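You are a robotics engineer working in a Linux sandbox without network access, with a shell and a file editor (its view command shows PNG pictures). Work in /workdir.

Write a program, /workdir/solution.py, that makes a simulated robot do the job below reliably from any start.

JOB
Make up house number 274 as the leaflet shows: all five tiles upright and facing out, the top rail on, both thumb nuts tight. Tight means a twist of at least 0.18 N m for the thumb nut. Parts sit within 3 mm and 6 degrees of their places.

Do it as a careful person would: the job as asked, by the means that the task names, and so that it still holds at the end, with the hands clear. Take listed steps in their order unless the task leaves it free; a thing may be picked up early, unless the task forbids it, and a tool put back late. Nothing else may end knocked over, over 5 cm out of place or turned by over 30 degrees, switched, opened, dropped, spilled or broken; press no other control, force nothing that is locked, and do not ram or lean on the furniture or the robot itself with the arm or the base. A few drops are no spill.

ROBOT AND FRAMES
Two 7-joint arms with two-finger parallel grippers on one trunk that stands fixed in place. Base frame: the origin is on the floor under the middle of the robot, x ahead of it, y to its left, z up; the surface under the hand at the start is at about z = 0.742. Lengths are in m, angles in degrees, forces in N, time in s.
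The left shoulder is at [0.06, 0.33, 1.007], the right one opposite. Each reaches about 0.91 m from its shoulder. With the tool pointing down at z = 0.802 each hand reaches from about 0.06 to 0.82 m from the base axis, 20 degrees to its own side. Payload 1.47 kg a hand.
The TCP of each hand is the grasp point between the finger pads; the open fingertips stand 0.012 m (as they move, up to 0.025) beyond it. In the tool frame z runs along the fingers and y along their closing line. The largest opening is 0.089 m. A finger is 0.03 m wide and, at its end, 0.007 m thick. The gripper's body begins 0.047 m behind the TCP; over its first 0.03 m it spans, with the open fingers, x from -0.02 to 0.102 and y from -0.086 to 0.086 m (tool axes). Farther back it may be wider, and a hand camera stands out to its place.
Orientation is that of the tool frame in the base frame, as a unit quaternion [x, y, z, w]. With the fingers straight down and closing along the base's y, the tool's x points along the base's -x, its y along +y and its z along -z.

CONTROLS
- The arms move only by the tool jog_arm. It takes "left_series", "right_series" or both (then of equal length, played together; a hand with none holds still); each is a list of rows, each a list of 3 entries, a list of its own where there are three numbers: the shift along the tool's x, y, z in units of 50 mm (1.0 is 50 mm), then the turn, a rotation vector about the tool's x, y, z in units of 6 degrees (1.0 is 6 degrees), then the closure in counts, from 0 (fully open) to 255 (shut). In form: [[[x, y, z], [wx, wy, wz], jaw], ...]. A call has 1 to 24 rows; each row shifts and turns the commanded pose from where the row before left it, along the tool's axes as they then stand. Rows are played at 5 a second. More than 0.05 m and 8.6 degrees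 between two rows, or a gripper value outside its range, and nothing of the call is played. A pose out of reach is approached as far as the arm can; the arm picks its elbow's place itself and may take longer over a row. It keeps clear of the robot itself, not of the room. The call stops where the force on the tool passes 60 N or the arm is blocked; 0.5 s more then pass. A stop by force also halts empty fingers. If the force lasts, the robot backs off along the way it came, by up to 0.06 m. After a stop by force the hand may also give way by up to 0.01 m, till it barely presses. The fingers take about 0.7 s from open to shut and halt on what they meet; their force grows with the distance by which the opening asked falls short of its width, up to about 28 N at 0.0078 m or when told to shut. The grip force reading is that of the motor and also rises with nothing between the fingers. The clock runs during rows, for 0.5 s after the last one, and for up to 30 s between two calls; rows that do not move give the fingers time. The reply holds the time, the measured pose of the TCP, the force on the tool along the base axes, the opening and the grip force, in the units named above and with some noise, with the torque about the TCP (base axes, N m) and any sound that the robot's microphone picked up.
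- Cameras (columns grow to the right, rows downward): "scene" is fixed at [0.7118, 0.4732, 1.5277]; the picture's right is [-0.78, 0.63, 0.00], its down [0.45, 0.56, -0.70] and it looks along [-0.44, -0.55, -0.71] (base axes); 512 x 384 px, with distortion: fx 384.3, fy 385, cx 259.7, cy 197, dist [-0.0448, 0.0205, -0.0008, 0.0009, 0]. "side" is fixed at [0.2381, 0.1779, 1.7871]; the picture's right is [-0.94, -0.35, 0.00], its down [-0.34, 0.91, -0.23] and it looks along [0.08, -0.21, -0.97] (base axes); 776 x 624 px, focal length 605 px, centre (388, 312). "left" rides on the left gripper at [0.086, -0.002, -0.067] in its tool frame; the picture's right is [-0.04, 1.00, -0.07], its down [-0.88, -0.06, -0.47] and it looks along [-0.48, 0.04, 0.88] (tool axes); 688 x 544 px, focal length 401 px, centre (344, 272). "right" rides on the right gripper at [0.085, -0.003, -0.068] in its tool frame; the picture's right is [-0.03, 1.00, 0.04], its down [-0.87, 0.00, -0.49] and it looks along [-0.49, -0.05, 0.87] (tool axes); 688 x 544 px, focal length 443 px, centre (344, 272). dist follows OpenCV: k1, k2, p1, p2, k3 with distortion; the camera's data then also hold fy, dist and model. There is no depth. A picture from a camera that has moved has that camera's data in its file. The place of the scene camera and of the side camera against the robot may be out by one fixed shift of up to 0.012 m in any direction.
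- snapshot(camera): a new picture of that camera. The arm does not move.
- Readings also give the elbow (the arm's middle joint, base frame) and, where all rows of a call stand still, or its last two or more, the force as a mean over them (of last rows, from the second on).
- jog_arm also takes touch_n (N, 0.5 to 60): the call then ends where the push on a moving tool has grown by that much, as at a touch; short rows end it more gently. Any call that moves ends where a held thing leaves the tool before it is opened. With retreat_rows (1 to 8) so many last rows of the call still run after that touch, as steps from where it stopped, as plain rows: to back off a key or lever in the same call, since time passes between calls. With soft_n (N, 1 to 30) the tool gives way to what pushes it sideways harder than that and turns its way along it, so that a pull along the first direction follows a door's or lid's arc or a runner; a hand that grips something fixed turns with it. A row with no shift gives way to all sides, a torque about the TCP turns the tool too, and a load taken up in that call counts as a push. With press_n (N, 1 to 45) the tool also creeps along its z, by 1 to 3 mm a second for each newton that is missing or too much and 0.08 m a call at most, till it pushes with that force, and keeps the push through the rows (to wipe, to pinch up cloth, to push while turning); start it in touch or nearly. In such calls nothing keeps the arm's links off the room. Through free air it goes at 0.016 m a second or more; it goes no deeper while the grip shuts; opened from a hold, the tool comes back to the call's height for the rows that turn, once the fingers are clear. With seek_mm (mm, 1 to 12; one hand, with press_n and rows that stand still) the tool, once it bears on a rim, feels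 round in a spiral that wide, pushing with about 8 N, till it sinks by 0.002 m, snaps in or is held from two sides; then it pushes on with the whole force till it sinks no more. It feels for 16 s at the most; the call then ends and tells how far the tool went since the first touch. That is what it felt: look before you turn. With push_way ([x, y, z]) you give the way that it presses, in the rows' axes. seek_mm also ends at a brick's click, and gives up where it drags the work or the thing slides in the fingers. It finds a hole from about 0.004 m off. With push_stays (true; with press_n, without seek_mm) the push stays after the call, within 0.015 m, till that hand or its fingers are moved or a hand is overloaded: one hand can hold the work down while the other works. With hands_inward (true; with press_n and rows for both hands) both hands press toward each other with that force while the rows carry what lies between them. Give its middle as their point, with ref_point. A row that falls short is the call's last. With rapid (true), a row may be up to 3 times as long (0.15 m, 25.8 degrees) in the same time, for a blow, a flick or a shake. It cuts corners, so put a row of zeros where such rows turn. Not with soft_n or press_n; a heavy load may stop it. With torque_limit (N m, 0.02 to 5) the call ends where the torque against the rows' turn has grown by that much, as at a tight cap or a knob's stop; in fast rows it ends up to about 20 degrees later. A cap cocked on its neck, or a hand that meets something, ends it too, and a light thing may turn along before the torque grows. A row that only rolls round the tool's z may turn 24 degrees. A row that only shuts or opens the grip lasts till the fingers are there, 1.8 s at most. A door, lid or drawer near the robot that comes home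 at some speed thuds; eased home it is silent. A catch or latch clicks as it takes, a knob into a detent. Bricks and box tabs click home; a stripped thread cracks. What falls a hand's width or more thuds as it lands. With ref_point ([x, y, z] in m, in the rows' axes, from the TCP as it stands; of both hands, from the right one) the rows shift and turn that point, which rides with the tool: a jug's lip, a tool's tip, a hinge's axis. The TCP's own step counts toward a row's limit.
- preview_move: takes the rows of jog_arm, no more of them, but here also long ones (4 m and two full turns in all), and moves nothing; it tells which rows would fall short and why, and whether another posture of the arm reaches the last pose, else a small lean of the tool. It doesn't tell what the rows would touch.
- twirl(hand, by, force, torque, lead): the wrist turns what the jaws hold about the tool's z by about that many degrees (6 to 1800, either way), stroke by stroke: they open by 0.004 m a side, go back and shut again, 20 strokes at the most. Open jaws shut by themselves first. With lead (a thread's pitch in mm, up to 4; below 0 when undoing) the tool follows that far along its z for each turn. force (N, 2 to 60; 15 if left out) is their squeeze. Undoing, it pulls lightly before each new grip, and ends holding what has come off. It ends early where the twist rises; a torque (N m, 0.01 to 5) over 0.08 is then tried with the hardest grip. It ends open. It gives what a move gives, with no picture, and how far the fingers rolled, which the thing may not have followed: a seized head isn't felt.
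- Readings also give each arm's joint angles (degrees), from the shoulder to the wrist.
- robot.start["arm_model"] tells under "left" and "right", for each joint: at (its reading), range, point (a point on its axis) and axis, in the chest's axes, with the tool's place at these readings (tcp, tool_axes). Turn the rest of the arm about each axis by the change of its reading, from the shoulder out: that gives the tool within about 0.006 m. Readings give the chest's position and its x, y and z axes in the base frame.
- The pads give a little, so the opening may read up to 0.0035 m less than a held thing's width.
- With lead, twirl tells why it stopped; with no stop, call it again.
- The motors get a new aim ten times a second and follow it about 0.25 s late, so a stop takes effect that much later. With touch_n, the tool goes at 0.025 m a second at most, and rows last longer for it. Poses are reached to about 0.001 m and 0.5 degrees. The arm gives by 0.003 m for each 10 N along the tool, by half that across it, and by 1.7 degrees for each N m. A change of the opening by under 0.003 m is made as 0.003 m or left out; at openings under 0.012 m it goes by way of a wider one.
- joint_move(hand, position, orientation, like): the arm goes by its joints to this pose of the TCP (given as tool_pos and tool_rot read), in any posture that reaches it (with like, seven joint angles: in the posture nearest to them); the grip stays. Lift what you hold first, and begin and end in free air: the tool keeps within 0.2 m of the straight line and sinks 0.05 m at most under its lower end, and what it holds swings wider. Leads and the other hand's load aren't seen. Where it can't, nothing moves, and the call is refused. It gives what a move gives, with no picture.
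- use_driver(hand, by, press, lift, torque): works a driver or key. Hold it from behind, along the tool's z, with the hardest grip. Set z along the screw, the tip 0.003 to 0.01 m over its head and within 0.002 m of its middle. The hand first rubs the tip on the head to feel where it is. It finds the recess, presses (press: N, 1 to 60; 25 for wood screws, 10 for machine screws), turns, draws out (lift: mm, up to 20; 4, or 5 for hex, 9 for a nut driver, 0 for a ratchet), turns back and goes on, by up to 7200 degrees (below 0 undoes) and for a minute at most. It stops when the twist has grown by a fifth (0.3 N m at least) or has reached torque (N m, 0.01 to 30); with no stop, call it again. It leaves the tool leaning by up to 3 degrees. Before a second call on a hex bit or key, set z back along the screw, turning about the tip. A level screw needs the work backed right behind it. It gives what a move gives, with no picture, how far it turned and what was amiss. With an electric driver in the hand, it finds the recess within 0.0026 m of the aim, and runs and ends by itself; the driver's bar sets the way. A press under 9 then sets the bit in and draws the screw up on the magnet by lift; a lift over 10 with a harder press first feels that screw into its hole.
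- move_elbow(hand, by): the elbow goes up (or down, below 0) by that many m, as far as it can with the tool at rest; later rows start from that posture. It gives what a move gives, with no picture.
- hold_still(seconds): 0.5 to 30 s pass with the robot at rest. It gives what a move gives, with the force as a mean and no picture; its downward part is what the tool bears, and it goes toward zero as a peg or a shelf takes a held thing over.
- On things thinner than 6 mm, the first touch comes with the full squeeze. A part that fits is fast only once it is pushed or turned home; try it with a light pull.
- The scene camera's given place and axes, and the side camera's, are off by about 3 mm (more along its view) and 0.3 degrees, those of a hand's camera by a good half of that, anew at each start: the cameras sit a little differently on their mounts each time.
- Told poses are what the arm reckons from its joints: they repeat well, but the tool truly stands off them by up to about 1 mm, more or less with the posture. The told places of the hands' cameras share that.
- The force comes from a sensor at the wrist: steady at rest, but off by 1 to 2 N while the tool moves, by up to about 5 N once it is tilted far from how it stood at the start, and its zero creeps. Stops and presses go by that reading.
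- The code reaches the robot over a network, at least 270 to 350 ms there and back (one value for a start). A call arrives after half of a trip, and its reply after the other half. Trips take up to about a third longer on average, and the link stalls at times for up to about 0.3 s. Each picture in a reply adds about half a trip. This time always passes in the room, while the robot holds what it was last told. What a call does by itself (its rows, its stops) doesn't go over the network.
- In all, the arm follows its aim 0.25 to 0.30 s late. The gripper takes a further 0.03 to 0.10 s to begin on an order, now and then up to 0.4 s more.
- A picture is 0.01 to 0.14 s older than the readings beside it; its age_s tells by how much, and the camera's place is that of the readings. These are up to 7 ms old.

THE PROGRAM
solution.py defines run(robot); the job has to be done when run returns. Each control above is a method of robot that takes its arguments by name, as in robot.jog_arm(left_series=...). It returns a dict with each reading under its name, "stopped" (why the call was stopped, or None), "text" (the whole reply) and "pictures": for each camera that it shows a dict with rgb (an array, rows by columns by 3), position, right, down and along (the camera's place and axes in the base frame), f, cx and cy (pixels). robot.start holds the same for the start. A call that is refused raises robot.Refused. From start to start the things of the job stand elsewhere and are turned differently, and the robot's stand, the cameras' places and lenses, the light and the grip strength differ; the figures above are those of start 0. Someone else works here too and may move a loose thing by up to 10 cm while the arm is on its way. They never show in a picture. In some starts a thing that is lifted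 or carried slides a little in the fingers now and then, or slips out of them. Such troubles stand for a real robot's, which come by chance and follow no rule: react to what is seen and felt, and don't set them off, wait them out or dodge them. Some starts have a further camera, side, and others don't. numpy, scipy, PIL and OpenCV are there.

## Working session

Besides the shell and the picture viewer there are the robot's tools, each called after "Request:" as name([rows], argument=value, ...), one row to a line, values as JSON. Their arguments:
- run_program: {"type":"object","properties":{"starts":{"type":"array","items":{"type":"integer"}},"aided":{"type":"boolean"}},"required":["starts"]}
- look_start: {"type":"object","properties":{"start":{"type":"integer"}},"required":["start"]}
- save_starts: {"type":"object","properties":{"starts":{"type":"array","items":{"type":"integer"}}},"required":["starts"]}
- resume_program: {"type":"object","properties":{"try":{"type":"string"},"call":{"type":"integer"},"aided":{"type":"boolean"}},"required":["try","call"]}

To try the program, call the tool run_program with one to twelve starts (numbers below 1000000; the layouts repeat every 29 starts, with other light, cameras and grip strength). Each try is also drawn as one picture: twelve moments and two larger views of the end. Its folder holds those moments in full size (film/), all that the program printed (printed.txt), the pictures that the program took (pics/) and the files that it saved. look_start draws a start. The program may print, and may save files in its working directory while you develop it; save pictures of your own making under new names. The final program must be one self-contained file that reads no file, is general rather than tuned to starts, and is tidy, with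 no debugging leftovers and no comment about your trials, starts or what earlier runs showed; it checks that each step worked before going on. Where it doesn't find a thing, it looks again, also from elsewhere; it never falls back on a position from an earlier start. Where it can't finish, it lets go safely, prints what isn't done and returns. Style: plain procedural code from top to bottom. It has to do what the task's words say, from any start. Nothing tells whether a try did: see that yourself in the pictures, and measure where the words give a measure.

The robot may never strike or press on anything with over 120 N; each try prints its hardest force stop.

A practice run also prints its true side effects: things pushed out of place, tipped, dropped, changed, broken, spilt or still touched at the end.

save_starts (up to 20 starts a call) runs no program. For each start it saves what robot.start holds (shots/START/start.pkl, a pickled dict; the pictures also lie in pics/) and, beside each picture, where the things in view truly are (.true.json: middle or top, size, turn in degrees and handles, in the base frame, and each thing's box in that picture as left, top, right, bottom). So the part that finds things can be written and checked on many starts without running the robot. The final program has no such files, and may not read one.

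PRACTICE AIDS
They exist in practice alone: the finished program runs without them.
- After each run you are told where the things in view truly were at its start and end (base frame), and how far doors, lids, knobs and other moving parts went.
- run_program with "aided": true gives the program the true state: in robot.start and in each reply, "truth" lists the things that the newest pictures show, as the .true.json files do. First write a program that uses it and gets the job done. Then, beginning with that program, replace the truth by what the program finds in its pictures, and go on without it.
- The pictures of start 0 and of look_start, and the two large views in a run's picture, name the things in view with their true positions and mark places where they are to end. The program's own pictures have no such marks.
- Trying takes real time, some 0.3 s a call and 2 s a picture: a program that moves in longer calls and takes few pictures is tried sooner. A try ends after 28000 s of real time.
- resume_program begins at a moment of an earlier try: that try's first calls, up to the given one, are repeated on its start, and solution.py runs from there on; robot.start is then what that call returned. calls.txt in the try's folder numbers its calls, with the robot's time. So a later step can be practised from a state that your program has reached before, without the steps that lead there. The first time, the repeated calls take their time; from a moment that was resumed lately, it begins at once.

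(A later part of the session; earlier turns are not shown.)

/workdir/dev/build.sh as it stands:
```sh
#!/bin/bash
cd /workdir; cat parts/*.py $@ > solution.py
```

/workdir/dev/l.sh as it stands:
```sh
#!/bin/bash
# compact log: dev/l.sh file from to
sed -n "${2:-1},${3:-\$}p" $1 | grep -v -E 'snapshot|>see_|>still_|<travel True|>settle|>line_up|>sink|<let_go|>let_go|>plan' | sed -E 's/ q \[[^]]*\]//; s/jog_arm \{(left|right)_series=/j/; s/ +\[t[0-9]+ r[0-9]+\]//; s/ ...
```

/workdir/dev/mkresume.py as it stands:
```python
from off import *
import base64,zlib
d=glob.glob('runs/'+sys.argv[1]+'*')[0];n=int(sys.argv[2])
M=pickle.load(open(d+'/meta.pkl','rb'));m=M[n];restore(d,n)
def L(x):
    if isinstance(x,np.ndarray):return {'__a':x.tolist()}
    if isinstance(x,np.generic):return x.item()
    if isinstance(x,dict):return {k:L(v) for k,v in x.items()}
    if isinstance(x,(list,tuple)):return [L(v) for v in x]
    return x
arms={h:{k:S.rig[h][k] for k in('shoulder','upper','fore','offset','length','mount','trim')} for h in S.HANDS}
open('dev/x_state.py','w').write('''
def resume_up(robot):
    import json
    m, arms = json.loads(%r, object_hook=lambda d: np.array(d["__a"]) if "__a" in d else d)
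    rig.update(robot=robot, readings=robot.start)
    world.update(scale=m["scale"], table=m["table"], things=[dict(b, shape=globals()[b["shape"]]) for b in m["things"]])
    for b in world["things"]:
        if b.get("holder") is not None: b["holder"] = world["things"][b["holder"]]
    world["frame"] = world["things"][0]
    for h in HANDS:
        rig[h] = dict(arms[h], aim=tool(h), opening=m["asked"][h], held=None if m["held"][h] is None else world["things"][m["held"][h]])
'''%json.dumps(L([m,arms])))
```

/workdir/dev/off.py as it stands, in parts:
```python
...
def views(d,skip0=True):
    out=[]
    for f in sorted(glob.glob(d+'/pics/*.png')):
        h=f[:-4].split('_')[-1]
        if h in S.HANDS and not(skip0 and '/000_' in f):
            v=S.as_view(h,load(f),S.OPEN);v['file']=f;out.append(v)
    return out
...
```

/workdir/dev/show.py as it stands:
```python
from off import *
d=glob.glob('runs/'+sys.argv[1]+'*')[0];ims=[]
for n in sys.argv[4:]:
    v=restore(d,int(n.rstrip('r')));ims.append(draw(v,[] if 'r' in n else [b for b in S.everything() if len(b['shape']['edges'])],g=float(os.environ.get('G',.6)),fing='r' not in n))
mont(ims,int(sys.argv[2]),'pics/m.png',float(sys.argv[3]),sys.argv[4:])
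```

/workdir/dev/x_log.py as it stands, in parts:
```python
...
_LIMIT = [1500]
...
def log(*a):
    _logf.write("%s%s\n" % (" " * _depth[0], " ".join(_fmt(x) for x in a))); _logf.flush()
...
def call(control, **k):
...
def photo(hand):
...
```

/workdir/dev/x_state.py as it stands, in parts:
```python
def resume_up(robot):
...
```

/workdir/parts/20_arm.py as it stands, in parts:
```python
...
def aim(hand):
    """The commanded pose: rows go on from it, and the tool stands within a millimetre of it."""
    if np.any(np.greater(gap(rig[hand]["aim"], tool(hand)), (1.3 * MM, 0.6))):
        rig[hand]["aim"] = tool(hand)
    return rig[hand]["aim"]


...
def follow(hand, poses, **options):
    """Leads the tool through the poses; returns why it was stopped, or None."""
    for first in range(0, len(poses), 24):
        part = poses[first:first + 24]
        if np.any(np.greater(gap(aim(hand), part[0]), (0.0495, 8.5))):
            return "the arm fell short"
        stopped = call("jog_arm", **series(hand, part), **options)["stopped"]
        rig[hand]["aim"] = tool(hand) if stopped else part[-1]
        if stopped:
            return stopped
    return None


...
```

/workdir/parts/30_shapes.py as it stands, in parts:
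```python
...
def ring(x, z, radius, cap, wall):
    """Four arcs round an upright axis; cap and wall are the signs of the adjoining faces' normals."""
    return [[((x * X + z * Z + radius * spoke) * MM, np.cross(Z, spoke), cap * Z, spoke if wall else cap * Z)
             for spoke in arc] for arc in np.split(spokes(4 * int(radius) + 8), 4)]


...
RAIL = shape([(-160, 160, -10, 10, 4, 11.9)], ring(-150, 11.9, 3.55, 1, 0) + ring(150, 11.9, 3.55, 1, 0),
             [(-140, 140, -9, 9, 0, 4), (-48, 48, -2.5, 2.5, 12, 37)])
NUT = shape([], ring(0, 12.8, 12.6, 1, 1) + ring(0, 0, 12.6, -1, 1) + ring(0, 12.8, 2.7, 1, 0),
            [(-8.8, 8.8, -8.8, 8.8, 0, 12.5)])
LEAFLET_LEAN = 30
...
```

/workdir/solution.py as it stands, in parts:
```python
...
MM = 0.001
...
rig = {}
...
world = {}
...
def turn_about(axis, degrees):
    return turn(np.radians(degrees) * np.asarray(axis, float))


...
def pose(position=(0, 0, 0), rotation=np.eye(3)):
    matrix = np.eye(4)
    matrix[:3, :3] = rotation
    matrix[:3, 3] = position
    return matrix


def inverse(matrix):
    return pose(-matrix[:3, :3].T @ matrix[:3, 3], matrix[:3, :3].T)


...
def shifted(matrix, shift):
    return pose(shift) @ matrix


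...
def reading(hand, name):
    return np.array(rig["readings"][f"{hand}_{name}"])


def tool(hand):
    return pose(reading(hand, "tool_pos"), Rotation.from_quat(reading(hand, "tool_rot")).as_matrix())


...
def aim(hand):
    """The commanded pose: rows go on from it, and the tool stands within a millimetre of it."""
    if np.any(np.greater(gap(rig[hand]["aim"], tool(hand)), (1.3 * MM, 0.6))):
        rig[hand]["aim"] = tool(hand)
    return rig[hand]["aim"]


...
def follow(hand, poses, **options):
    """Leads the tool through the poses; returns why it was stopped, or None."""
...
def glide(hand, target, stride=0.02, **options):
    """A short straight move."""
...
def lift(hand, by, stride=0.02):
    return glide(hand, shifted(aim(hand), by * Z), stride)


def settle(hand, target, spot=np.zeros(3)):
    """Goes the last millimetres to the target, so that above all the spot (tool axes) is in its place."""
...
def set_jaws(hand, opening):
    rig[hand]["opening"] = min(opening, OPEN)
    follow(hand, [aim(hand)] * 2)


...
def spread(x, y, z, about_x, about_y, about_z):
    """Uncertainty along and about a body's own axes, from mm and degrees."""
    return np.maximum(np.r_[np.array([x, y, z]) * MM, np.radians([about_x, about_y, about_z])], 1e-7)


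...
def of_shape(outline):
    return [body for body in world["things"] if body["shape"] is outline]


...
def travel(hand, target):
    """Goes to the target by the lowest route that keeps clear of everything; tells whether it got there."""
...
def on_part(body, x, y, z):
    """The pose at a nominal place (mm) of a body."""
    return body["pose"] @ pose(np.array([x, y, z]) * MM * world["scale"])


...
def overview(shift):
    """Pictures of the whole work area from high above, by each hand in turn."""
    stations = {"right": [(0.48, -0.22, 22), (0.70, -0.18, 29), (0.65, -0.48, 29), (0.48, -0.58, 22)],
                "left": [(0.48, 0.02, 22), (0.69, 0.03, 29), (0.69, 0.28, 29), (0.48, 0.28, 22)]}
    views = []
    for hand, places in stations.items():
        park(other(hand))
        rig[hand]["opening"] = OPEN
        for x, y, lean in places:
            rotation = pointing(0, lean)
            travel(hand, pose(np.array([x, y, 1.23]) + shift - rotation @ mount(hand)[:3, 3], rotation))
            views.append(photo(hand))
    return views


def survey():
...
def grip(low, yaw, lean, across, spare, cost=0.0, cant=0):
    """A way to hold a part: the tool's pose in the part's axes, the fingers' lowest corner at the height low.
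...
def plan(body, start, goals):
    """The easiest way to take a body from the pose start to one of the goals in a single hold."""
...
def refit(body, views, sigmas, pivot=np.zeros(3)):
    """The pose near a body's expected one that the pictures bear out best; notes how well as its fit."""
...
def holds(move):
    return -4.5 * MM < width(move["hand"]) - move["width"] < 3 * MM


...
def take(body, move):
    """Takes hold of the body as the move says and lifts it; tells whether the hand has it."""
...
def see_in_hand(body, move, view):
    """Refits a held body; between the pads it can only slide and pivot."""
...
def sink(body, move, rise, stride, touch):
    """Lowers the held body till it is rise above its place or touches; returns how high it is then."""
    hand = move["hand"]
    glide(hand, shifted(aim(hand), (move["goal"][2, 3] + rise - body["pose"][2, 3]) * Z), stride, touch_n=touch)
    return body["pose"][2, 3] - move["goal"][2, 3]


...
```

View /workdir/pics/m.png

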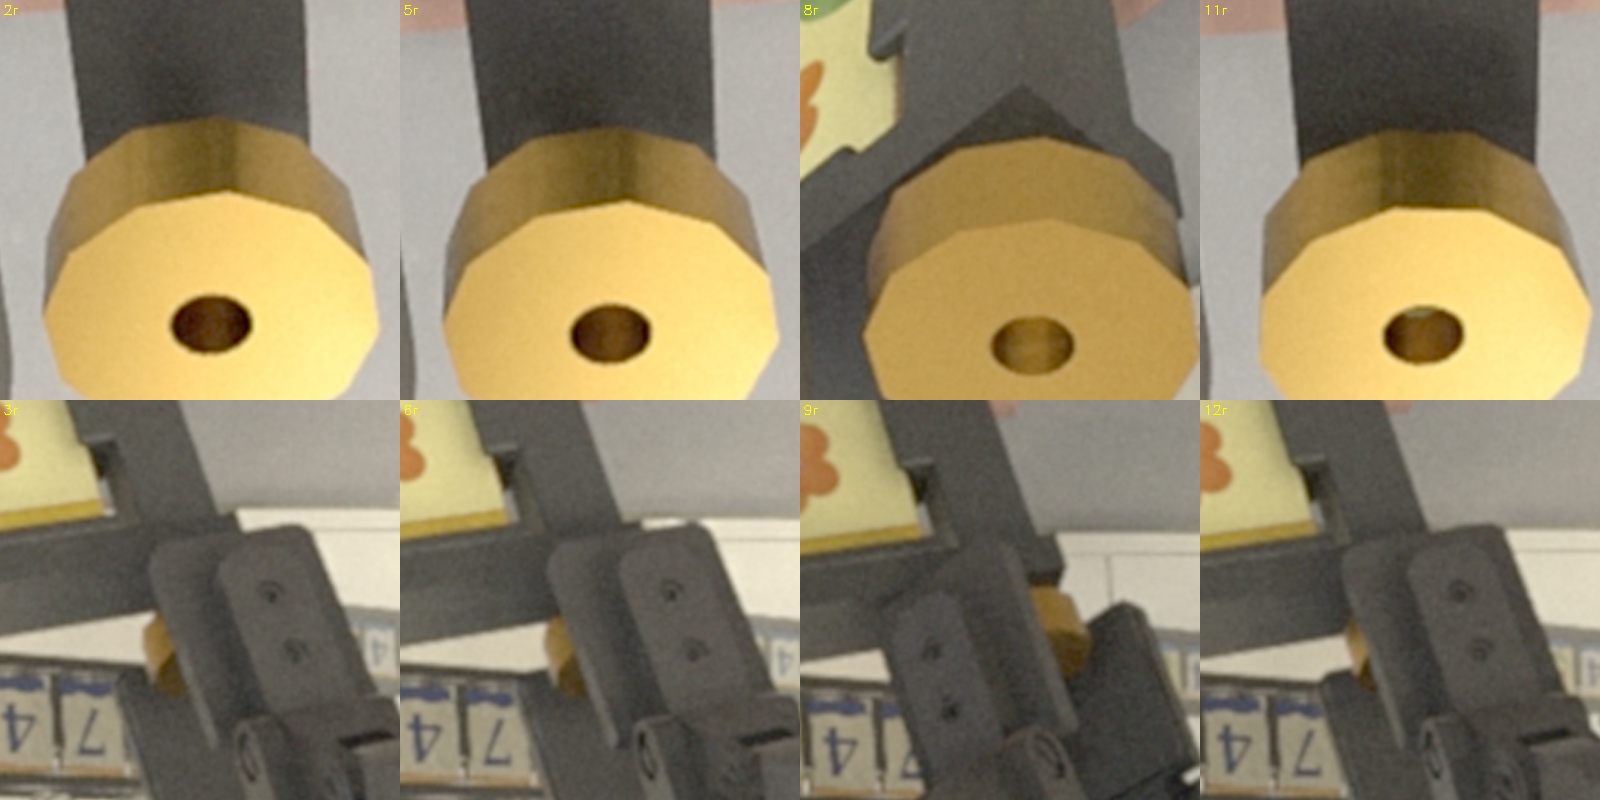

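```bash
cd /workdir && python3 - <<'E'
p='/workdir/parts/30_shapes.py';s=open(p).read()
s=s.replace('''ring(0, 12.8, 12.6, 1, 1) + ring(0, 0, 12.6, -1, 1) + ring(0, 12.8, 2.7, 1, 0),
            [(-8.8, 8.8, -8.8, 8.8, 0, 12.5)])''','''ring(0, 12.8, 12.7, 1, 1) + ring(0, 3.8, 12.7, -1, 1) + ring(0, 12.8, 3.1, 1, 0),
            [(-8.8, 8.8, -8.8, 8.8, 4, 12.5)])''')
s=s.replace("(-140, 140, -9, 9, 0, 4)","(-139, 139, -9.5, 9.5, 0, 4)")
open(p,'w').write(s)
E
python3 dev/mkresume.py 016 12 && cat > dev/x_2.py <<'E'
def spun(matrix, point, degrees):
    return pose(point, turn_about(Z, degrees)) @ pose(-point) @ matrix
def run(robot):
    resume_up(robot)
    F = world["frame"]; rail = of_shape(RAIL)[0]
    rig["left"].update(held=None, opening=.04); lift("left", .04)
    nut = of_shape(NUT)[0]
    globals()["grips"] = lambda body: [grip(2, 0, 40, 25, 12)]
    move = plan(nut, nut["pose"], [on_part(F, 150, 0, 112.5)]); hand = move["hand"]
    take(nut, move)
    travel(hand, shifted(move["goal"] @ move["hold"], .04 * Z))
    for rise in (.022, .014):
        view = photo(hand)
        see_in_hand(nut, move, view)
        rail["pose"] = refit(rail, [view], spread(4, 4, .3, 0, 0, .1)); log(rail)
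        move["goal"] = pose(on_part(rail, 150, 0, 12)[:3, 3], move["goal"][:3, :3])
        hold = inverse(nut["pose"]) @ tool(hand)
        settle(hand, shifted(move["goal"] @ hold, rise * Z), inverse(hold)[:3, 3])
    photo(hand)
    sink(nut, move, 0, .001, 3)
    photo(hand)
    down = lambda: (-aim(hand)[2, :3]).tolist()
    follow(hand, [aim(hand)] * 4, press_n=5, soft_n=2, push_way=down())
    c = nut["pose"][:3, 3]; base = aim(hand)
    follow(hand, [spun(base, c, a) for a in range(8, 49, 8)], press_n=4, push_way=down())
    for k in range(3):
        base = aim(hand)
        follow(hand, [spun(base, c, -a) for a in range(8, 97, 8)], press_n=4, push_way=down(), torque_limit=.2)
        photo(hand)
        base = aim(hand)
        rig[hand].update(held=None, opening=.036)
        follow(hand, [spun(base, c, a) for a in range(0, 97, 8)])
        photo(hand)
        set_jaws(hand, 0)
_LIMIT[0] = 500
E
bash dev/build.sh dev/x_log.py dev/x_state.py dev/x_2.py; grep -c while solution.py; python3 -c "compile(open('solution.py').read(),'s','exec')"
```

```text
0
```

Request:
resume_program(try="016_start37", call=232)

```text
start 37: the program ran to its end; ended at 702 s after 39 calls; force stops 1, the hardest at 60 N; side effects: sign frame is still touched; picture: runs/017_start37/film.png
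truly, at the start (base frame, m): sprig tile middle [0.34, 0.124, 0.792], turned 84.0 degrees; number two tile middle [0.347, 0.198, 0.792], turned 84.0 degrees; number seven tile middle [0.343, -0.206, 0.792], turned 97.0 degrees; number four tile middle [0.352, -0.28, 0.792], turned -82.0 degrees; sprig tile middle [0.325, -0.024, 0.792], turned -95.0 degrees; top rail middle [0.437, -0.173, 0.762], turned -90.0 degrees; thumb nut middle [0.468, 0.184, 0.75], turned 11.0 degrees; thumb nut middle [0.503, -0.41, 0.75], turned -163.0 degrees; number one tile middle [0.334, -0.132, 0.792], turned -83.0 degrees; sign frame middle [0.543, -0.132, 0.812], turned -90.0 degrees; number nine tile middle [0.333, 0.05, 0.792], turned -96.0 degrees; slotted holder middle [0.336, 0.087, 0.754], turned -96.0 degrees; slotted holder middle [0.347, -0.243, 0.754], turned -83.0 degrees; number five tile middle [0.36, -0.354, 0.792], turned -83.0 degrees; leaflet middle [0.766, -0.007, 0.881], turned -103.0 degrees
truly, at the end (base frame, m): sprig tile middle [0.546, -0.248, 0.81], turned -90.0 degrees; number two tile middle [0.547, -0.076, 0.81], turned -90.0 degrees; number seven tile middle [0.547, -0.133, 0.81], turned -90.0 degrees; number four tile middle [0.546, -0.19, 0.81], turned -90.0 degrees; sprig tile middle [0.548, -0.017, 0.81], turned -90.0 degrees; top rail middle [0.55, -0.133, 0.867], turned -90.0 degrees; thumb nut middle [0.551, 0.023, 0.867], turned 69.0 degrees; thumb nut middle [0.396, -0.321, 0.756], turned 95.0 degrees; sign frame middle [0.546, -0.133, 0.813], turned -90.0 degrees; number five tile middle [0.359, -0.354, 0.792], turned -83.0 degrees; slotted holder middle [0.347, -0.243, 0.754], turned -83.0 degrees; number one tile middle [0.334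, -0.132, 0.792], turned -83.0 degrees; leaflet middle [0.766, -0.007, 0.881], turned -103.0 degrees; star piece middle [0.458, -0.645, 0.749], turned -105.0 degrees; number nine tile middle [0.333, 0.05, 0.792], turned -96.0 degrees; slotted holder middle [0.336, 0.087, 0.754], turned -96.0 degrees
```

```bash
cd /workdir && W=330 dev/l.sh runs/017_start37/log.txt | grep -v settle | sed -E 's/push_way=\[[^]]*\]//';  grep snapshot runs/017_start37/log.txt | awk '{printf "%s ",$1}'
```

```text
#1 j3} <544.1 22.2 925.4 y-89.7 t1.5@-143> w40.8 F [0.2, 0.4, -0.4] T [-0.07, 0.03, -0.01] 
<plan  NUT<501.6 -409.0 743.0 y179.6 t0.0@-80> fit0.75
>take NUT<501.6 -409.0 743.0 y179.6 t0.0@-80> fit0.75 
>travel left <280.1 479.9 1117.0 y20.0 t0.0@0>
#2 j17} <279.7 480.5 1117.9 y19.9 t0.4@-136> w40.8 F [-0.3, 0.5, 0.1] T [-0.07, -0.04, 0.0] 
>travel right <497.2 -411.5 823.7 y29.6 t40.0@29>
#3 j24} <497.5 -411.8 823.8 y29.6 t40.1@29> w37.2 F [0.1, -0.5, 0.6] T [-0.01, 0.08, 0.03] 
#4 move_elbow {hand=right by=0.2} <497.7 -411.1 824.5 y29.6 t40.1@29> w37.2 F [0.4, -1.0, 0.4] T [0.07, 0.11, 0.09] right hand out of reach, approached as far as the arm can: row 1
<still_there True NUT<501.9 -409.0 742.9 y29.6 t0.0@-80> fit0.75
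#6 j6 touch_n=6} <497.2 -411.9 798.8 y29.7 t40.1@29> w37.2 F [0.0, -0.8, 0.5] T [0.03, 0.07, 0.05] 
<still_there True NUT<502.0 -409.0 742.8 y29.6 t0.0@-80> fit0.75
#8 j6 touch_n=6} <497.5 -412.1 773.3 y29.6 t40.1@29> w37.2 F [0.2, -0.8, 0.4] T [0.04, 0.09, 0.07] 
<still_there True NUT<502.1 -409.2 742.8 y29.6 t0.0@-80> fit0.70
#10 j2} <497.2 -412.0 773.2 y29.6 t40.1@29> w25.2 F [0.3, -0.8, 0.5] T [0.03, 0.12, 0.07] 
#11 j4} <497.0 -411.4 808.2 y29.8 t40.0@29> w25.2 F [-0.1, -0.7, 0.0] T [0.02, 0.07, 0.04] 
<take True NUT<501.9 -408.6 777.7 y29.7 t0.1@34> fit0.70
>travel right <538.7 -281.8 929.7 y-45.5 t40.0@-45>
#12 j21} <538.1 -281.9 929.1 y-45.4 t40.0@-45> w25.2 F [0.1, -0.5, -0.5] T [0.04, 0.06, 0.02] 
#13 move_elbow {hand=right by=0.2} <538.0 -281.5 929.7 y-45.3 t40.0@-45> w25.2 F [0.1, -0.6, -0.5] T [0.06, 0.07, 0.02] 
<see_in_hand True NUT<542.4 -285.8 898.9 y-45.4 t0.5@-48> fit0.59
RAIL<541.2 -133.1 846.0 y-90.4 t0.0@130> fit0.37
#15 j3} <535.3 -283.7 910.6 y-45.2 t40.7@-45> w25.2 F [-0.1, -0.6, -0.4] T [0.06, 0.05, 0.03] 
#16 j1} <535.5 -283.5 910.8 y-45.2 t40.7@-45> w25.2 F [-0.1, -0.5, -0.6] T [0.03, 0.03, 0.03] 
<see_in_hand True NUT<540.1 -288.0 880.0 y-45.4 t0.5@-38> fit0.60
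RAIL<534.3 -136.1 846.0 y-90.5 t0.0@130> fit0.40
#18 j2} <528.4 -286.4 902.7 y-45.1 t41.5@-45> w24.8 F [-0.1, -0.6, -0.7] T [0.03, 0.03, 0.03] 
#19 j1} <528.5 -286.2 902.8 y-45.2 t41.4@-45> w24.8 F [-0.1, -0.5, -0.7] T [0.02, 0.02, 0.03] 
#21 j14 touch_n=3} <528.2 -285.6 898.4 y-45.2 t41.4@-45> w24.8 F [-0.2, -0.5, 0.0] T [0.06, 0.04, 0.03] stopped in row 8 (right hand): the force on the tool changed by as much as was asked; the commanded pose now lies on the row's line, as far along as the tool got
<sink 0.009288 NUT<533.1 -290.4 867.7 y-45.3 t0.3@131> fit0.60
#23 j4 press_n=5 soft_n=2 } <528.4 -285.5 898.4 y-45.2 t41.6@-45> w24.8 F [-1.1, -1.3, 4.2] T [0.04, 0.03, 0.03] 
#24 j6 press_n=4 } <526.6 -291.6 898.2 y2.6 t41.4@2> w24.8 F [-1.3, 0.1, 5.0] T [0.07, 0.06, 0.06] 
#25 j12 press_n=4  torque_limit=0.2} <533.4 -281.0 894.6 y-93.6 t41.2@-93> w24.8 F [-1.6, 2.9, 6.9] T [0.04, 0.02, 0.04] 
#27 j13} <523.3 -293.3 891.4 y2.8 t41.2@1> w36.0 F [0.4, -0.3, -0.1] T [-0.02, 0.08, 0.0] 
#29 j2} <523.5 -293.4 891.4 y3.0 t41.1@2> w0.0 F [0.3, -0.4, 0.1] T [0.01, 0.07, 0.03] 
#30 j12 press_n=4  torque_limit=0.2} <530.0 -279.7 880.5 y-93.0 t41.1@-94> w0.0 F [-2.5, -0.1, -1.2] T [0.04, 0.11, 0.01] 
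#32 j13} <524.3 -294.9 881.4 y3.2 t41.8@2> w36.4 F [-1.3, -0.6, 4.2] T [0.11, 0.06, 0.07] 
#34 j2} <524.3 -296.0 880.5 y3.4 t41.5@1> w0.0 F [-0.3, -0.3, 1.0] T [0.03, 0.12, 0.04] 
#35 j12 press_n=4  torque_limit=0.2} <528.1 -280.4 874.9 y-92.9 t41.3@-94> w0.0 F [-1.5, 0.7, 3.1] T [0.04, 0.01, 0.05] 
#37 j13} <524.5 -296.9 874.5 y3.9 t41.6@1> w37.2 F [-1.0, -0.8, 2.4] T [0.04, 0.02, 0.05] 
#39 j2} <520.9 -291.4 877.8 y4.4 t42.4@2> w0.0 F [-3.0, -1.3, 3.8] T [0.05, 0.08, 0.06] stops so far: 1, the hardest at 60 N|stopped in row 1 (right hand): the force on the tool passed its limit at 60 N (the readings are from after the stop); the commanded pose is now the measured one
#5 #7 #9 #14 #17 #20 #22 #26 #28 #31 #33 #36 #38 
```

```bash
cd /workdir && python3 dev/show.py 017 2 1 14 17r
```

```text
(no output)
```

View /workdir/pics/m.png

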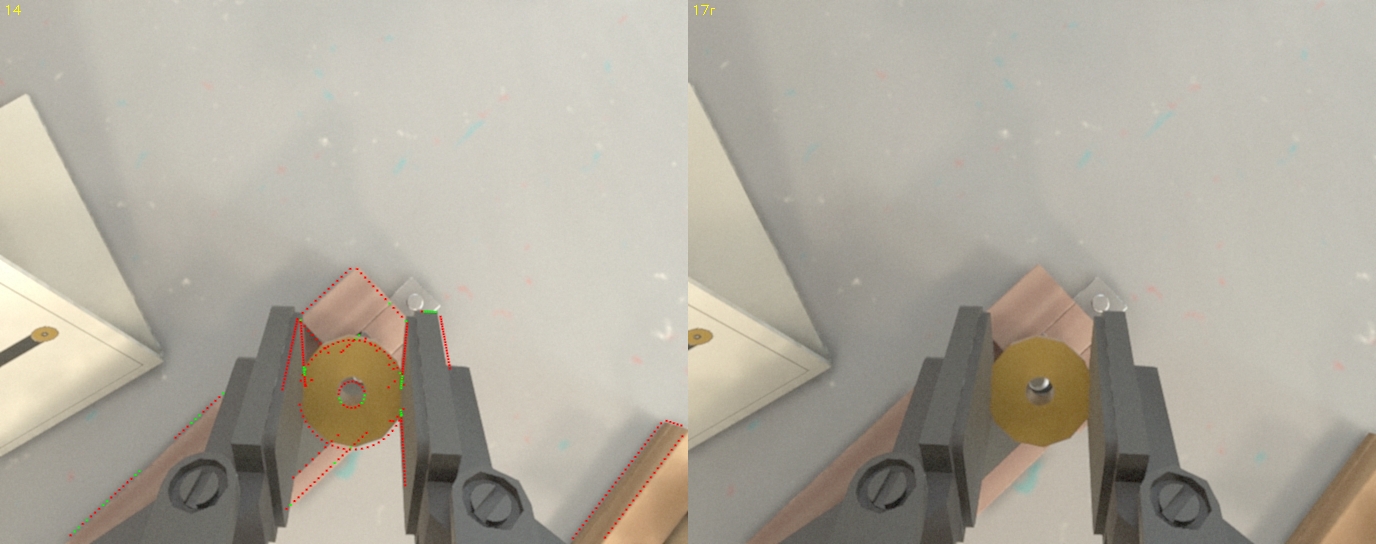

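```bash
cd /workdir
python3 - <<'E'
p='/workdir/dev/x_2.py';s=open(p).read()
a=s.index('    travel(hand, shifted(move["goal"]');b=s.index('    photo(hand)\n    sink')
s=s[:a]+'''    views = []
    for y in (-15, 15):
        travel(hand, move["goal"] @ pose(np.array([-40, y, 30]) * MM) @ move["hold"]); views.append(photo(hand))
    rail["pose"] = refit(rail, views, spread(3, 3, 1, 0, 0, .3)); log(rail)
    move["goal"] = pose(on_part(rail, 150, 0, 12)[:3, 3], move["goal"][:3, :3])
    glide(hand, shifted(move["goal"] @ move["hold"], .025 * Z))
    for rise in (.014,):
        see_in_hand(nut, move, photo(hand))
        hold = inverse(nut["pose"]) @ tool(hand)
        settle(hand, shifted(move["goal"] @ hold, rise * Z), inverse(hold)[:3, 3])
'''+s[b:]
s=s.replace('        set_jaws(hand, 0)\n','        set_jaws(hand, 0)\n        if not holds(move): return\n')
open(p,'w').write(s)
E
bash dev/build.sh dev/x_log.py dev/x_state.py dev/x_2.py; grep -c while solution.py; python3 -c "compile(open('solution.py').read(),'s','exec')"
```

```text
0
```

Request:
resume_program(try="016_start37", call=232)

```text
start 37: the program ran to its end; ended at 705 s after 41 calls; force stops 0; side effects: sign nut2 is still touched; picture: runs/018_start37/film.png
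truly, at the start (base frame, m): sprig tile middle [0.34, 0.124, 0.792], turned 84.0 degrees; number two tile middle [0.347, 0.198, 0.792], turned 84.0 degrees; number seven tile middle [0.343, -0.206, 0.792], turned 97.0 degrees; number four tile middle [0.352, -0.28, 0.792], turned -82.0 degrees; sprig tile middle [0.325, -0.024, 0.792], turned -95.0 degrees; top rail middle [0.437, -0.173, 0.762], turned -90.0 degrees; thumb nut middle [0.468, 0.184, 0.75], turned 11.0 degrees; thumb nut middle [0.503, -0.41, 0.75], turned -163.0 degrees; number one tile middle [0.334, -0.132, 0.792], turned -83.0 degrees; sign frame middle [0.543, -0.132, 0.812], turned -90.0 degrees; number nine tile middle [0.333, 0.05, 0.792], turned -96.0 degrees; slotted holder middle [0.336, 0.087, 0.754], turned -96.0 degrees; slotted holder middle [0.347, -0.243, 0.754], turned -83.0 degrees; number five tile middle [0.36, -0.354, 0.792], turned -83.0 degrees; leaflet middle [0.766, -0.007, 0.881], turned -103.0 degrees
truly, at the end (base frame, m): sprig tile middle [0.541, -0.247, 0.809], turned -90.0 degrees; number two tile middle [0.544, -0.074, 0.809], turned -90.0 degrees; number seven tile middle [0.543, -0.132, 0.809], turned -90.0 degrees; number four tile middle [0.542, -0.189, 0.809], turned -90.0 degrees; sprig tile middle [0.544, -0.015, 0.809], turned -90.0 degrees; top rail middle [0.542, -0.132, 0.866], turned -91.0 degrees; thumb nut middle [0.544, 0.024, 0.866], turned 68.0 degrees; thumb nut middle [0.541, -0.287, 0.872], turned -156.0 degrees; sign frame middle [0.543, -0.132, 0.812], turned -90.0 degrees; number five tile middle [0.36, -0.354, 0.792], turned -83.0 degrees; slotted holder middle [0.347, -0.243, 0.754], turned -83.0 degrees; number one tile middle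 [0.334, -0.132, 0.792], turned -83.0 degrees; leaflet middle [0.766, -0.007, 0.881], turned -103.0 degrees; star piece middle [0.458, -0.645, 0.749], turned -105.0 degrees; number nine tile middle [0.333, 0.05, 0.792], turned -96.0 degrees; slotted holder middle [0.336, 0.087, 0.754], turned -96.0 degrees
```

```bash
cd /workdir && W=230 dev/l.sh runs/018_start37/log.txt | grep -v settle | sed -E 's/push_way=\[[^]]*\]//' | tail -n +17;  grep snapshot runs/018_start37/log.txt | awk '{printf "%s ",$1}'; tail -1 runs/018_start37/calls.txt
```

```text
>travel right <499.9 -263.7 919.7 y-45.5 t40.0@-45>
#12 j20} <500.1 -264.0 919.7 y-45.3 t40.0@-45> w24.8 F [0.0, -0.7, -0.6] T [0.06, 0.04, 0.03] 
#13 move_elbow {hand=right by=0.2} <500.0 -263.5 919.3 y-45.3 t40.0@-45> w24.8 F [0.1, -0.7, -0.6] T [0.05, 0.06, 0.03] 
>travel right <521.3 -242.7 919.7 y-45.5 t40.0@-45>
#15 j2} <521.3 -242.5 919.1 y-45.3 t40.0@-45> w24.8 F [0.0, -0.6, -0.5] T [0.06, 0.04, 0.04] 
#16 move_elbow {hand=right by=0.2} <521.1 -242.5 919.3 y-45.3 t40.0@-45> w24.8 F [-0.2, -0.8, -0.6] T [0.07, 0.03, 0.05] right hand out of reach, approached as far as the arm can: row 1
RAIL<541.0 -132.9 846.2 y-90.2 t0.0@130> fit0.65
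#18 j3} <535.9 -284.2 913.8 y-45.3 t40.0@-45> w24.8 F [0.0, -0.6, -0.5] T [0.05, 0.04, 0.03] 
<see_in_hand True NUT<539.4 -287.8 882.1 y-45.4 t1.3@-36> fit0.60
#20 j2} <536.3 -284.8 904.1 y-45.9 t41.2@-45> w24.8 F [0.1, -0.8, -0.5] T [0.08, 0.07, 0.04] 
#21 j1} <536.6 -283.7 904.1 y-45.9 t41.2@-45> w24.8 F [-0.1, -0.7, -0.5] T [0.07, 0.03, 0.04] 
#23 j14 touch_n=3} <536.4 -282.8 896.3 y-45.8 t41.1@-45> w24.8 F [0.3, 0.3, 0.4] T [0.1, 0.08, 0.05] stopped in row 10 (right hand): the force on the tool changed by as much as was asked; the commanded pose now lies on the row's l
<sink 0.00611 NUT<540.4 -286.7 864.7 y-45.6 t0.3@-86> fit0.60
#25 j4 press_n=5 soft_n=2 } <536.6 -282.7 896.2 y-45.8 t41.5@-45> w24.8 F [-0.3, 0.0, 3.0] T [0.11, -0.06, 0.05] 
#26 j6 press_n=4 } <535.3 -287.1 895.2 y2.1 t41.5@2> w24.8 F [0.5, 1.3, 9.3] T [0.18, 0.02, -0.21] 
#27 j12 press_n=4  torque_limit=0.2} <540.8 -281.9 894.5 y-94.0 t41.3@-93> w24.8 F [0.6, -0.3, 5.5] T [-0.01, 0.13, 0.02] 
#29 j13} <535.4 -288.0 893.1 y2.2 t41.6@2> w36.0 F [-0.2, -0.5, 0.2] T [0.01, 0.05, 0.03] 
#31 j2} <535.2 -287.5 893.3 y2.2 t41.5@2> w24.8 F [-0.5, 0.0, 0.4] T [0.03, 0.09, 0.05] 
#32 j12 press_n=4  torque_limit=0.2} <540.0 -280.8 892.8 y-94.2 t41.8@-93> w24.8 F [1.7, -2.2, 6.6] T [-0.05, -0.07, 0.05] 
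#34 j13} <535.7 -285.8 890.9 y2.5 t41.5@2> w36.0 F [0.2, -0.4, 0.2] T [0.02, 0.08, 0.03] 
#36 j2} <535.8 -286.9 890.9 y2.4 t41.5@1> w24.8 F [1.1, -2.6, 0.7] T [-0.01, 0.06, 0.04] 
#37 j12 press_n=4  torque_limit=0.2} <541.7 -282.3 890.0 y-93.4 t41.5@-94> w24.8 F [-1.3, -2.1, 6.4] T [-0.02, -0.01, 0.03] 
#39 j13} <535.1 -285.0 889.4 y2.5 t41.2@2> w36.0 F [0.3, -0.4, 0.6] T [0.01, 0.11, 0.03] 
#41 j2} <535.6 -286.5 890.2 y2.3 t41.2@2> w24.8 F [1.2, -3.0, 0.7] T [-0.02, 0.08, 0.03] 
#5 #7 #9 #14 #17 #19 #22 #24 #28 #30 #33 #35 #38 #40 273 705.1 s jog_arm
```

```bash
cd /workdir && python3 dev/mkresume.py 018 40 && cat > dev/x_2.py <<'E'
def spun(matrix, point, degrees):
    return pose(point, turn_about(Z, degrees)) @ pose(-point) @ matrix
def twist(hand, point):
    return (reading(hand, "ft_torque") + np.cross(tool(hand)[:3, 3] - point, reading(hand, "contact_force")))[2]
def run(robot):
    resume_up(robot)
    F = world["frame"]; rail = of_shape(RAIL)[0]; nut = of_shape(NUT)[0]; hand = "right"
    c = on_part(rail, 150, 0, 12)[:3, 3]
    base = pose(c + .002 * Z, turn_about(Z, -45.5)) @ grip(2, 0, 40, 25, 12)["hold"]
    poses = [spun(base, c, a) for a in range(48, -49, -8)]
    set_jaws(hand, .036); glide(hand, poses[0])
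    for k in range(30):
        zero = twist(hand, c)
        rig[hand]["opening"] = 0
        stopped = follow(hand, poses, torque_limit=.15)
        log("twist", twist(hand, c) - zero)
        if stopped: break
        rig[hand]["opening"] = .036
        follow(hand, poses[::-1])
    for limit in (.3, .3, .5, 1.0):
        set_jaws(hand, .036); glide(hand, poses[0]); photo(hand)
        zero = twist(hand, c)
        set_jaws(hand, 0)
        log("twist", twist(hand, c) - zero)
        follow(hand, [spun(poses[0], c, -a) for a in range(2, 49, 2)], torque_limit=limit)
        log("twist", twist(hand, c) - zero)
        call("hold_still", seconds=1)
        log("twist", twist(hand, c) - zero)
    set_jaws(hand, .036)
_LIMIT[0] = 500
E
bash dev/build.sh dev/x_log.py dev/x_state.py dev/x_2.py; grep -c while solution.py; python3 -c "compile(open('solution.py').read(),'s','exec')"
```

```text
0
```

Request:
resume_program(try="018_start37", call=273)

```text
start 37: the program ran to its end; ended at 791 s after 34 calls; force stops 0; side effects: the hand isn't clear of sign flower0; picture: runs/019_start37/film.png
truly, at the start (base frame, m): sprig tile middle [0.34, 0.124, 0.792], turned 84.0 degrees; number two tile middle [0.347, 0.198, 0.792], turned 84.0 degrees; number seven tile middle [0.343, -0.206, 0.792], turned 97.0 degrees; number four tile middle [0.352, -0.28, 0.792], turned -82.0 degrees; sprig tile middle [0.325, -0.024, 0.792], turned -95.0 degrees; top rail middle [0.437, -0.173, 0.762], turned -90.0 degrees; thumb nut middle [0.468, 0.184, 0.75], turned 11.0 degrees; thumb nut middle [0.503, -0.41, 0.75], turned -163.0 degrees; number one tile middle [0.334, -0.132, 0.792], turned -83.0 degrees; sign frame middle [0.543, -0.132, 0.812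], turned -90.0 degrees; number nine tile middle [0.333, 0.05, 0.792], turned -96.0 degrees; slotted holder middle [0.336, 0.087, 0.754], turned -96.0 degrees; slotted holder middle [0.347, -0.243, 0.754], turned -83.0 degrees; number five tile middle [0.36, -0.354, 0.792], turned -83.0 degrees; leaflet middle [0.766, -0.007, 0.881], turned -103.0 degrees
truly, at the end (base frame, m): sprig tile middle [0.541, -0.248, 0.809], turned -91.0 degrees; number two tile middle [0.544, -0.075, 0.809], turned -91.0 degrees; number seven tile middle [0.543, -0.132, 0.809], turned -91.0 degrees; number four tile middle [0.542, -0.19, 0.809], turned -91.0 degrees; sprig tile middle [0.544, -0.016, 0.809], turned -91.0 degrees; top rail middle [0.542, -0.133, 0.866], turned -91.0 degrees; thumb nut middle [0.544, 0.023, 0.866], turned 68.0 degrees; thumb nut middle [0.541, -0.288, 0.871], turned 92.0 degrees; sign frame middle [0.543, -0.133, 0.812], turned -91.0 degrees; number five tile middle [0.36, -0.354, 0.792], turned -83.0 degrees; slotted holder middle [0.347, -0.243, 0.754], turned -83.0 degrees; number one tile middle [0.334, -0.132, 0.792], turned -83.0 degrees; leaflet middle [0.766, -0.007, 0.881], turned -103.0 degrees; star piece middle [0.458, -0.645, 0.749], turned -105.0 degrees; number nine tile middle [0.333, 0.05, 0.792], turned -96.0 degrees; slotted holder middle [0.336, 0.087, 0.754], turned -96.0 degrees
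```

```bash
cd /workdir && W=260 dev/l.sh runs/019_start37/log.txt | grep -v settle | sed -E 's/push_way=\[[^]]*\]//' 
```

```text
#1 j2} <535.1 -285.5 889.8 y2.5 t41.3@2> w36.0 F [0.1, -0.6, 0.5] T [0.03, 0.08, 0.05] 
#2 j1} <534.9 -287.8 890.2 y2.7 t40.0@2> w36.0 F [-0.1, -0.7, 0.3] T [0.02, 0.04, 0.03] 
#3 j13 torque_limit=0.15} <540.4 -281.2 890.7 y-93.4 t39.9@-93> w24.8 F [0.6, -0.8, 0.5] T [0.17, 0.02, 0.02] 
twist -0.01768
#4 j13} <534.4 -287.6 891.2 y2.4 t40.0@2> w36.0 F [-0.4, -1.0, 0.3] T [0.06, 0.03, 0.07] 
#5 j13 torque_limit=0.15} <539.9 -281.0 891.5 y-93.9 t39.7@-93> w24.8 F [0.8, 2.1, 0.4] T [0.07, 0.01, 0.01] 
twist -0.07235
#6 j13} <534.6 -288.7 891.0 y2.8 t39.8@2> w36.0 F [0.1, -1.0, 0.0] T [0.07, 0.06, 0.08] 
#7 j13 torque_limit=0.15} <539.5 -280.6 891.6 y-93.8 t39.8@-93> w24.8 F [1.8, 2.2, -0.3] T [0.21, -0.16, 0.06] 
twist -0.04051
#8 j13} <535.1 -289.5 891.4 y3.2 t39.6@1> w36.0 F [-0.3, -1.2, 0.1] T [0.09, 0.02, 0.08] 
#9 j13 torque_limit=0.15} <536.6 -285.7 890.9 y-12.6 t39.9@-12> w24.8 F [-0.2, -0.5, 0.1] T [0.12, -0.1, 0.04] stopped in row 5 (right hand): the torque grew by the amount asked; the commanded pose is now the measured one
twist -0.04351
#10 j2} <536.2 -285.7 890.9 y-12.6 t39.9@-12> w36.0 F [0.1, -0.8, 0.1] T [0.05, 0.06, 0.05] 
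#11 j3} <535.9 -287.8 892.0 y3.0 t40.2@2> w36.0 F [0.1, -0.4, 0.9] T [0.01, 0.14, 0.03] 
#13 j2} <535.2 -287.6 891.1 y2.8 t40.1@2> w26.4 F [-0.4, 0.7, 0.7] T [0.06, 0.07, 0.07] 
twist 0.03454
#14 j24 torque_limit=0.3} <536.5 -283.2 890.8 y-45.3 t40.0@-45> w26.4 F [0.2, 0.4, 0.1] T [0.06, 0.07, 0.04] 
twist 0.005738
#15 hold_still {seconds=1} <536.4 -283.2 890.8 y-45.3 t40.0@-45> w26.4 F [0.5, -0.2, 0.2] T [0.04, 0.04, 0.04] 
twist 0.006776
#16 j2} <536.4 -283.2 890.8 y-45.3 t40.0@-45> w36.4 F [-0.2, -0.6, 0.1] T [0.05, 0.02, 0.05] 
#17 j9} <535.5 -287.4 891.5 y3.3 t39.9@2> w36.4 F [0.0, -0.8, 0.4] T [0.04, 0.07, 0.07] 
#19 j2} <535.5 -287.5 891.6 y3.1 t39.9@2> w26.8 F [-0.1, -1.1, 0.5] T [0.01, 0.07, 0.05] 
twist -0.01852
#20 j24 torque_limit=0.3} <536.9 -283.5 891.4 y-45.1 t40.1@-45> w26.4 F [0.8, -2.6, 0.6] T [0.04, 0.03, 0.04] 
twist -0.0281
#21 hold_still {seconds=1} <537.0 -283.5 891.4 y-45.1 t40.1@-45> w26.4 F [0.7, -2.9, 0.4] T [0.04, 0.02, 0.01] 
twist -0.05693
#22 j2} <536.6 -283.0 891.1 y-45.1 t40.2@-45> w35.6 F [0.0, -0.9, 0.0] T [0.08, 0.05, 0.05] 
#23 j9} <535.8 -286.8 892.0 y2.8 t39.9@2> w35.6 F [-0.1, -0.8, 0.1] T [0.05, 0.03, 0.06] 
#25 j2} <535.8 -287.2 892.0 y2.8 t39.9@2> w26.8 F [-0.2, -2.0, 0.2] T [0.0, 0.03, 0.04] 
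twist -0.01448
#26 j24 torque_limit=0.5} <536.4 -283.6 891.5 y-45.5 t40.0@-45> w26.8 F [1.9, -0.5, 3.2] T [0.04, -0.08, 0.06] 
twist -0.009377
#27 hold_still {seconds=1} <536.4 -283.6 891.5 y-45.5 t40.0@-45> w26.8 F [1.8, -0.2, 3.4] T [0.06, -0.09, 0.03] 
twist -0.04018
#28 j2} <536.5 -283.6 891.5 y-45.6 t40.0@-45> w35.6 F [-0.1, -0.5, -0.1] T [0.03, 0.02, 0.03] 
#29 j9} <534.9 -287.8 890.8 y3.0 t40.2@2> w35.6 F [-0.5, -0.6, 0.4] T [0.04, 0.01, 0.05] 
#31 j2} <534.4 -287.5 890.5 y2.8 t40.1@2> w26.8 F [-0.3, 0.8, 1.0] T [0.06, 0.06, 0.07] 
twist 0.01203
#32 j24 torque_limit=1} <536.6 -283.0 890.0 y-45.0 t40.0@-45> w26.8 F [-0.4, -0.6, 0.0] T [0.05, 0.04, 0.04] 
twist -0.009081
#33 hold_still {seconds=1} <536.6 -283.0 889.9 y-45.0 t40.0@-45> w26.8 F [-0.2, -0.8, 0.0] T [0.05, 0.04, 0.03] 
twist -0.01924
#34 j2} <536.6 -283.0 889.9 y-45.0 t40.0@-45> w35.6 F [-0.2, -0.6, 0.0] T [0.03, 0.04, 0.04] 
```

```bash
cd /workdir && python3 - <<'E'
p='/workdir/parts/20_arm.py';s=open(p).read()
s=s.replace('(1.3 * MM, 0.6)','(2.5 * MM, 1.0)')
s=s.replace('rig[hand]["aim"] = tool(hand) if stopped else part[-1]','rig[hand]["aim"] = tool(hand) if stopped or "press_n" in options else part[-1]')
open(p,'w').write(s)
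p='/workdir/dev/x_2.py';s=open(p).read()
a=s.index('    poses = [spun');b=s.index('_LIMIT')
s=s[:a]+'''    poses = [spun(base, c, a) for a in np.linspace(45, -45, 13)]
    set_jaws(hand, .036); glide(hand, poses[0])
    for k in range(30):
        zero = twist(hand, c)
        rig[hand]["opening"] = 0
        stopped = follow(hand, [aim(hand)] + poses[1:], torque_limit=.3)
        log("twist", twist(hand, c) - zero)
        if stopped: break
        rig[hand]["opening"] = .036
        follow(hand, [aim(hand)] + poses[-2::-1])
    for limit in (.3, .3, .5, 1.0):
        set_jaws(hand, .036); photo(hand)
        zero = twist(hand, c)
        set_jaws(hand, 0)
        log("twist", twist(hand, c) - zero)
        follow(hand, [spun(aim(hand), c, -a) for a in range(1, 21, 1)], torque_limit=limit)
        log("twist", twist(hand, c) - zero)
        call("hold_still", seconds=1)
        log("twist", twist(hand, c) - zero)
    set_jaws(hand, .036)
'''+s[b:]
open(p,'w').write(s)
E
bash dev/build.sh dev/x_log.py dev/x_state.py dev/x_2.py; grep -c while solution.py; python3 -c "compile(open('solution.py').read(),'s','exec')"
```

```text
0
```

Request:
resume_program(try="018_start37", call=273)

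```text
start 37: the program ran to its end; ended at 920 s after 68 calls; force stops 0; side effects: the hand isn't clear of sign flower0; picture: runs/020_start37/film.png
truly, at the start (base frame, m): sprig tile middle [0.34, 0.124, 0.792], turned 84.0 degrees; number two tile middle [0.347, 0.198, 0.792], turned 84.0 degrees; number seven tile middle [0.343, -0.206, 0.792], turned 97.0 degrees; number four tile middle [0.352, -0.28, 0.792], turned -82.0 degrees; sprig tile middle [0.325, -0.024, 0.792], turned -95.0 degrees; top rail middle [0.437, -0.173, 0.762], turned -90.0 degrees; thumb nut middle [0.468, 0.184, 0.75], turned 11.0 degrees; thumb nut middle [0.503, -0.41, 0.75], turned -163.0 degrees; number one tile middle [0.334, -0.132, 0.792], turned -83.0 degrees; sign frame middle [0.543, -0.132, 0.812], turned -90.0 degrees; number nine tile middle [0.333, 0.05, 0.792], turned -96.0 degrees; slotted holder middle [0.336, 0.087, 0.754], turned -96.0 degrees; slotted holder middle [0.347, -0.243, 0.754], turned -83.0 degrees; number five tile middle [0.36, -0.354, 0.792], turned -83.0 degrees; leaflet middle [0.766, -0.007, 0.881], turned -103.0 degrees
truly, at the end (base frame, m): sprig tile middle [0.541, -0.248, 0.809], turned -91.0 degrees; number two tile middle [0.544, -0.074, 0.809], turned -91.0 degrees; number seven tile middle [0.543, -0.132, 0.809], turned -91.0 degrees; number four tile middle [0.543, -0.189, 0.809], turned -91.0 degrees; sprig tile middle [0.544, -0.016, 0.809], turned -91.0 degrees; top rail middle [0.542, -0.133, 0.866], turned -91.0 degrees; thumb nut middle [0.544, 0.023, 0.866], turned 68.0 degrees; thumb nut middle [0.541, -0.288, 0.866], turned -65.0 degrees; sign frame middle [0.543, -0.132, 0.812], turned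 -91.0 degrees; number five tile middle [0.36, -0.354, 0.792], turned -83.0 degrees; slotted holder middle [0.347, -0.243, 0.754], turned -83.0 degrees; number one tile middle [0.334, -0.132, 0.792], turned -83.0 degrees; leaflet middle [0.766, -0.007, 0.881], turned -103.0 degrees; star piece middle [0.458, -0.645, 0.749], turned -105.0 degrees; number nine tile middle [0.333, 0.05, 0.792], turned -96.0 degrees; slotted holder middle [0.336, 0.087, 0.754], turned -96.0 degrees
```

```bash
cd /workdir && grep twist runs/020_start37/log.txt | awk '{printf "%.2f ",$2}'; echo; W=200 dev/l.sh runs/020_start37/log.txt | grep -v settle | tail -39 | grep -v hold_still
```

```text
0.03 -0.03 0.02 0.00 -0.02 0.01 0.02 0.00 0.00 -0.02 -0.04 -0.05 -0.02 -0.08 -0.01 -0.00 -0.04 -0.05 -0.05 -0.03 -0.03 -0.01 -0.27 0.05 0.01 -0.02 0.02 -0.04 -0.01 0.01 0.12 0.08 0.01 -0.04 -0.06 
twist -0.02926
#42 j13} <533.6 -288.1 891.0 y-0.4 t39.9@-1> w36.0 F [-0.1, -1.0, 0.5] T [0.06, 0.08, 0.07] 
#43 j13 torque_limit=0.3} <539.2 -280.9 891.2 y-90.7 t39.9@-90> w24.8 F [-0.8, 2.0, 0.0] T [0.19, 0.18, 0.04] 
twist -0.03379
#44 j13} <534.0 -286.4 892.0 y-0.4 t40.1@0> w36.0 F [0.1, -0.9, 0.8] T [0.07, 0.15, 0.06] 
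#45 j13 torque_limit=0.3} <538.8 -280.2 891.5 y-90.9 t40.1@-90> w24.8 F [0.8, 1.4, 0.5] T [0.2, -0.09, 0.06] 
twist -0.01381
#46 j13} <535.2 -288.4 891.8 y0.2 t40.1@0> w36.0 F [-0.2, -0.9, 0.4] T [0.06, 0.04, 0.06] 
#47 j13 torque_limit=0.3} <538.8 -282.4 891.3 y-83.2 t39.6@-83> w24.8 F [1.3, -0.6, -0.2] T [0.03, -0.02, -0.2] stopped in row 13 (right hand): the torque grew by the amount asked; the commanded pose 
twist -0.2703
#48 j2} <538.6 -281.4 891.2 y-82.5 t39.6@-82> w36.0 F [-0.5, -0.5, -0.1] T [0.06, 0.0, 0.06] 
#50 j2} <539.0 -281.2 891.5 y-82.5 t39.7@-82> w24.8 F [0.6, -0.1, 0.4] T [0.01, -0.02, 0.12] 
twist 0.05229
#51 j20 torque_limit=0.3} <539.8 -280.8 891.3 y-84.7 t39.6@-85> w24.8 F [0.0, 0.0, -0.2] T [0.03, 0.02, 0.07] stopped in row 4 (right hand): the torque grew by the amount asked; the commanded pose is 
twist 0.005995
twist -0.02364
#53 j2} <539.8 -280.8 891.3 y-84.6 t39.6@-85> w36.0 F [-0.5, -0.4, -0.1] T [0.06, 0.0, 0.05] 
#55 j2} <540.0 -280.7 891.4 y-84.6 t39.6@-85> w24.8 F [0.3, -0.5, -0.1] T [0.05, 0.01, 0.08] 
twist 0.02448
#56 j20 torque_limit=0.3} <540.3 -280.6 891.3 y-85.0 t39.6@-86> w24.8 F [-0.4, -0.1, -0.2] T [-0.01, 0.0, 0.01] stopped in row 3 (right hand): the torque grew by the amount asked; the commanded pose i
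twist -0.04083
twist -0.01079
#58 j2} <540.3 -280.6 891.3 y-84.9 t39.6@-86> w36.0 F [-0.6, -0.4, -0.1] T [0.06, 0.0, 0.06] 
#60 j2} <540.3 -280.6 891.4 y-84.9 t39.6@-86> w24.8 F [-0.7, -0.4, 0.1] T [0.13, 0.04, 0.07] 
twist 0.0107
#61 j20 torque_limit=0.5} <541.9 -280.4 891.4 y-104.4 t39.4@-105> w26.8 F [0.7, 0.7, -0.2] T [0.13, 0.03, 0.19] 
twist 0.1218
twist 0.08175
#63 j2} <541.8 -280.7 891.3 y-105.1 t39.5@-105> w35.6 F [-0.4, -0.2, -0.1] T [0.05, 0.02, 0.05] 
#65 j2} <542.0 -280.8 891.5 y-105.0 t39.5@-105> w26.8 F [0.4, -0.6, 0.3] T [0.05, 0.02, 0.07] 
twist 0.01383
#66 j20 torque_limit=1} <544.7 -281.9 891.6 y-125.1 t39.8@-125> w26.0 F [1.1, -0.8, 0.2] T [0.03, -0.08, 0.02] 
twist -0.0422
twist -0.05534
#68 j2} <544.0 -281.6 891.3 y-124.8 t39.4@-126> w36.0 F [-0.5, -0.3, -0.2] T [0.06, 0.01, 0.05] 
```

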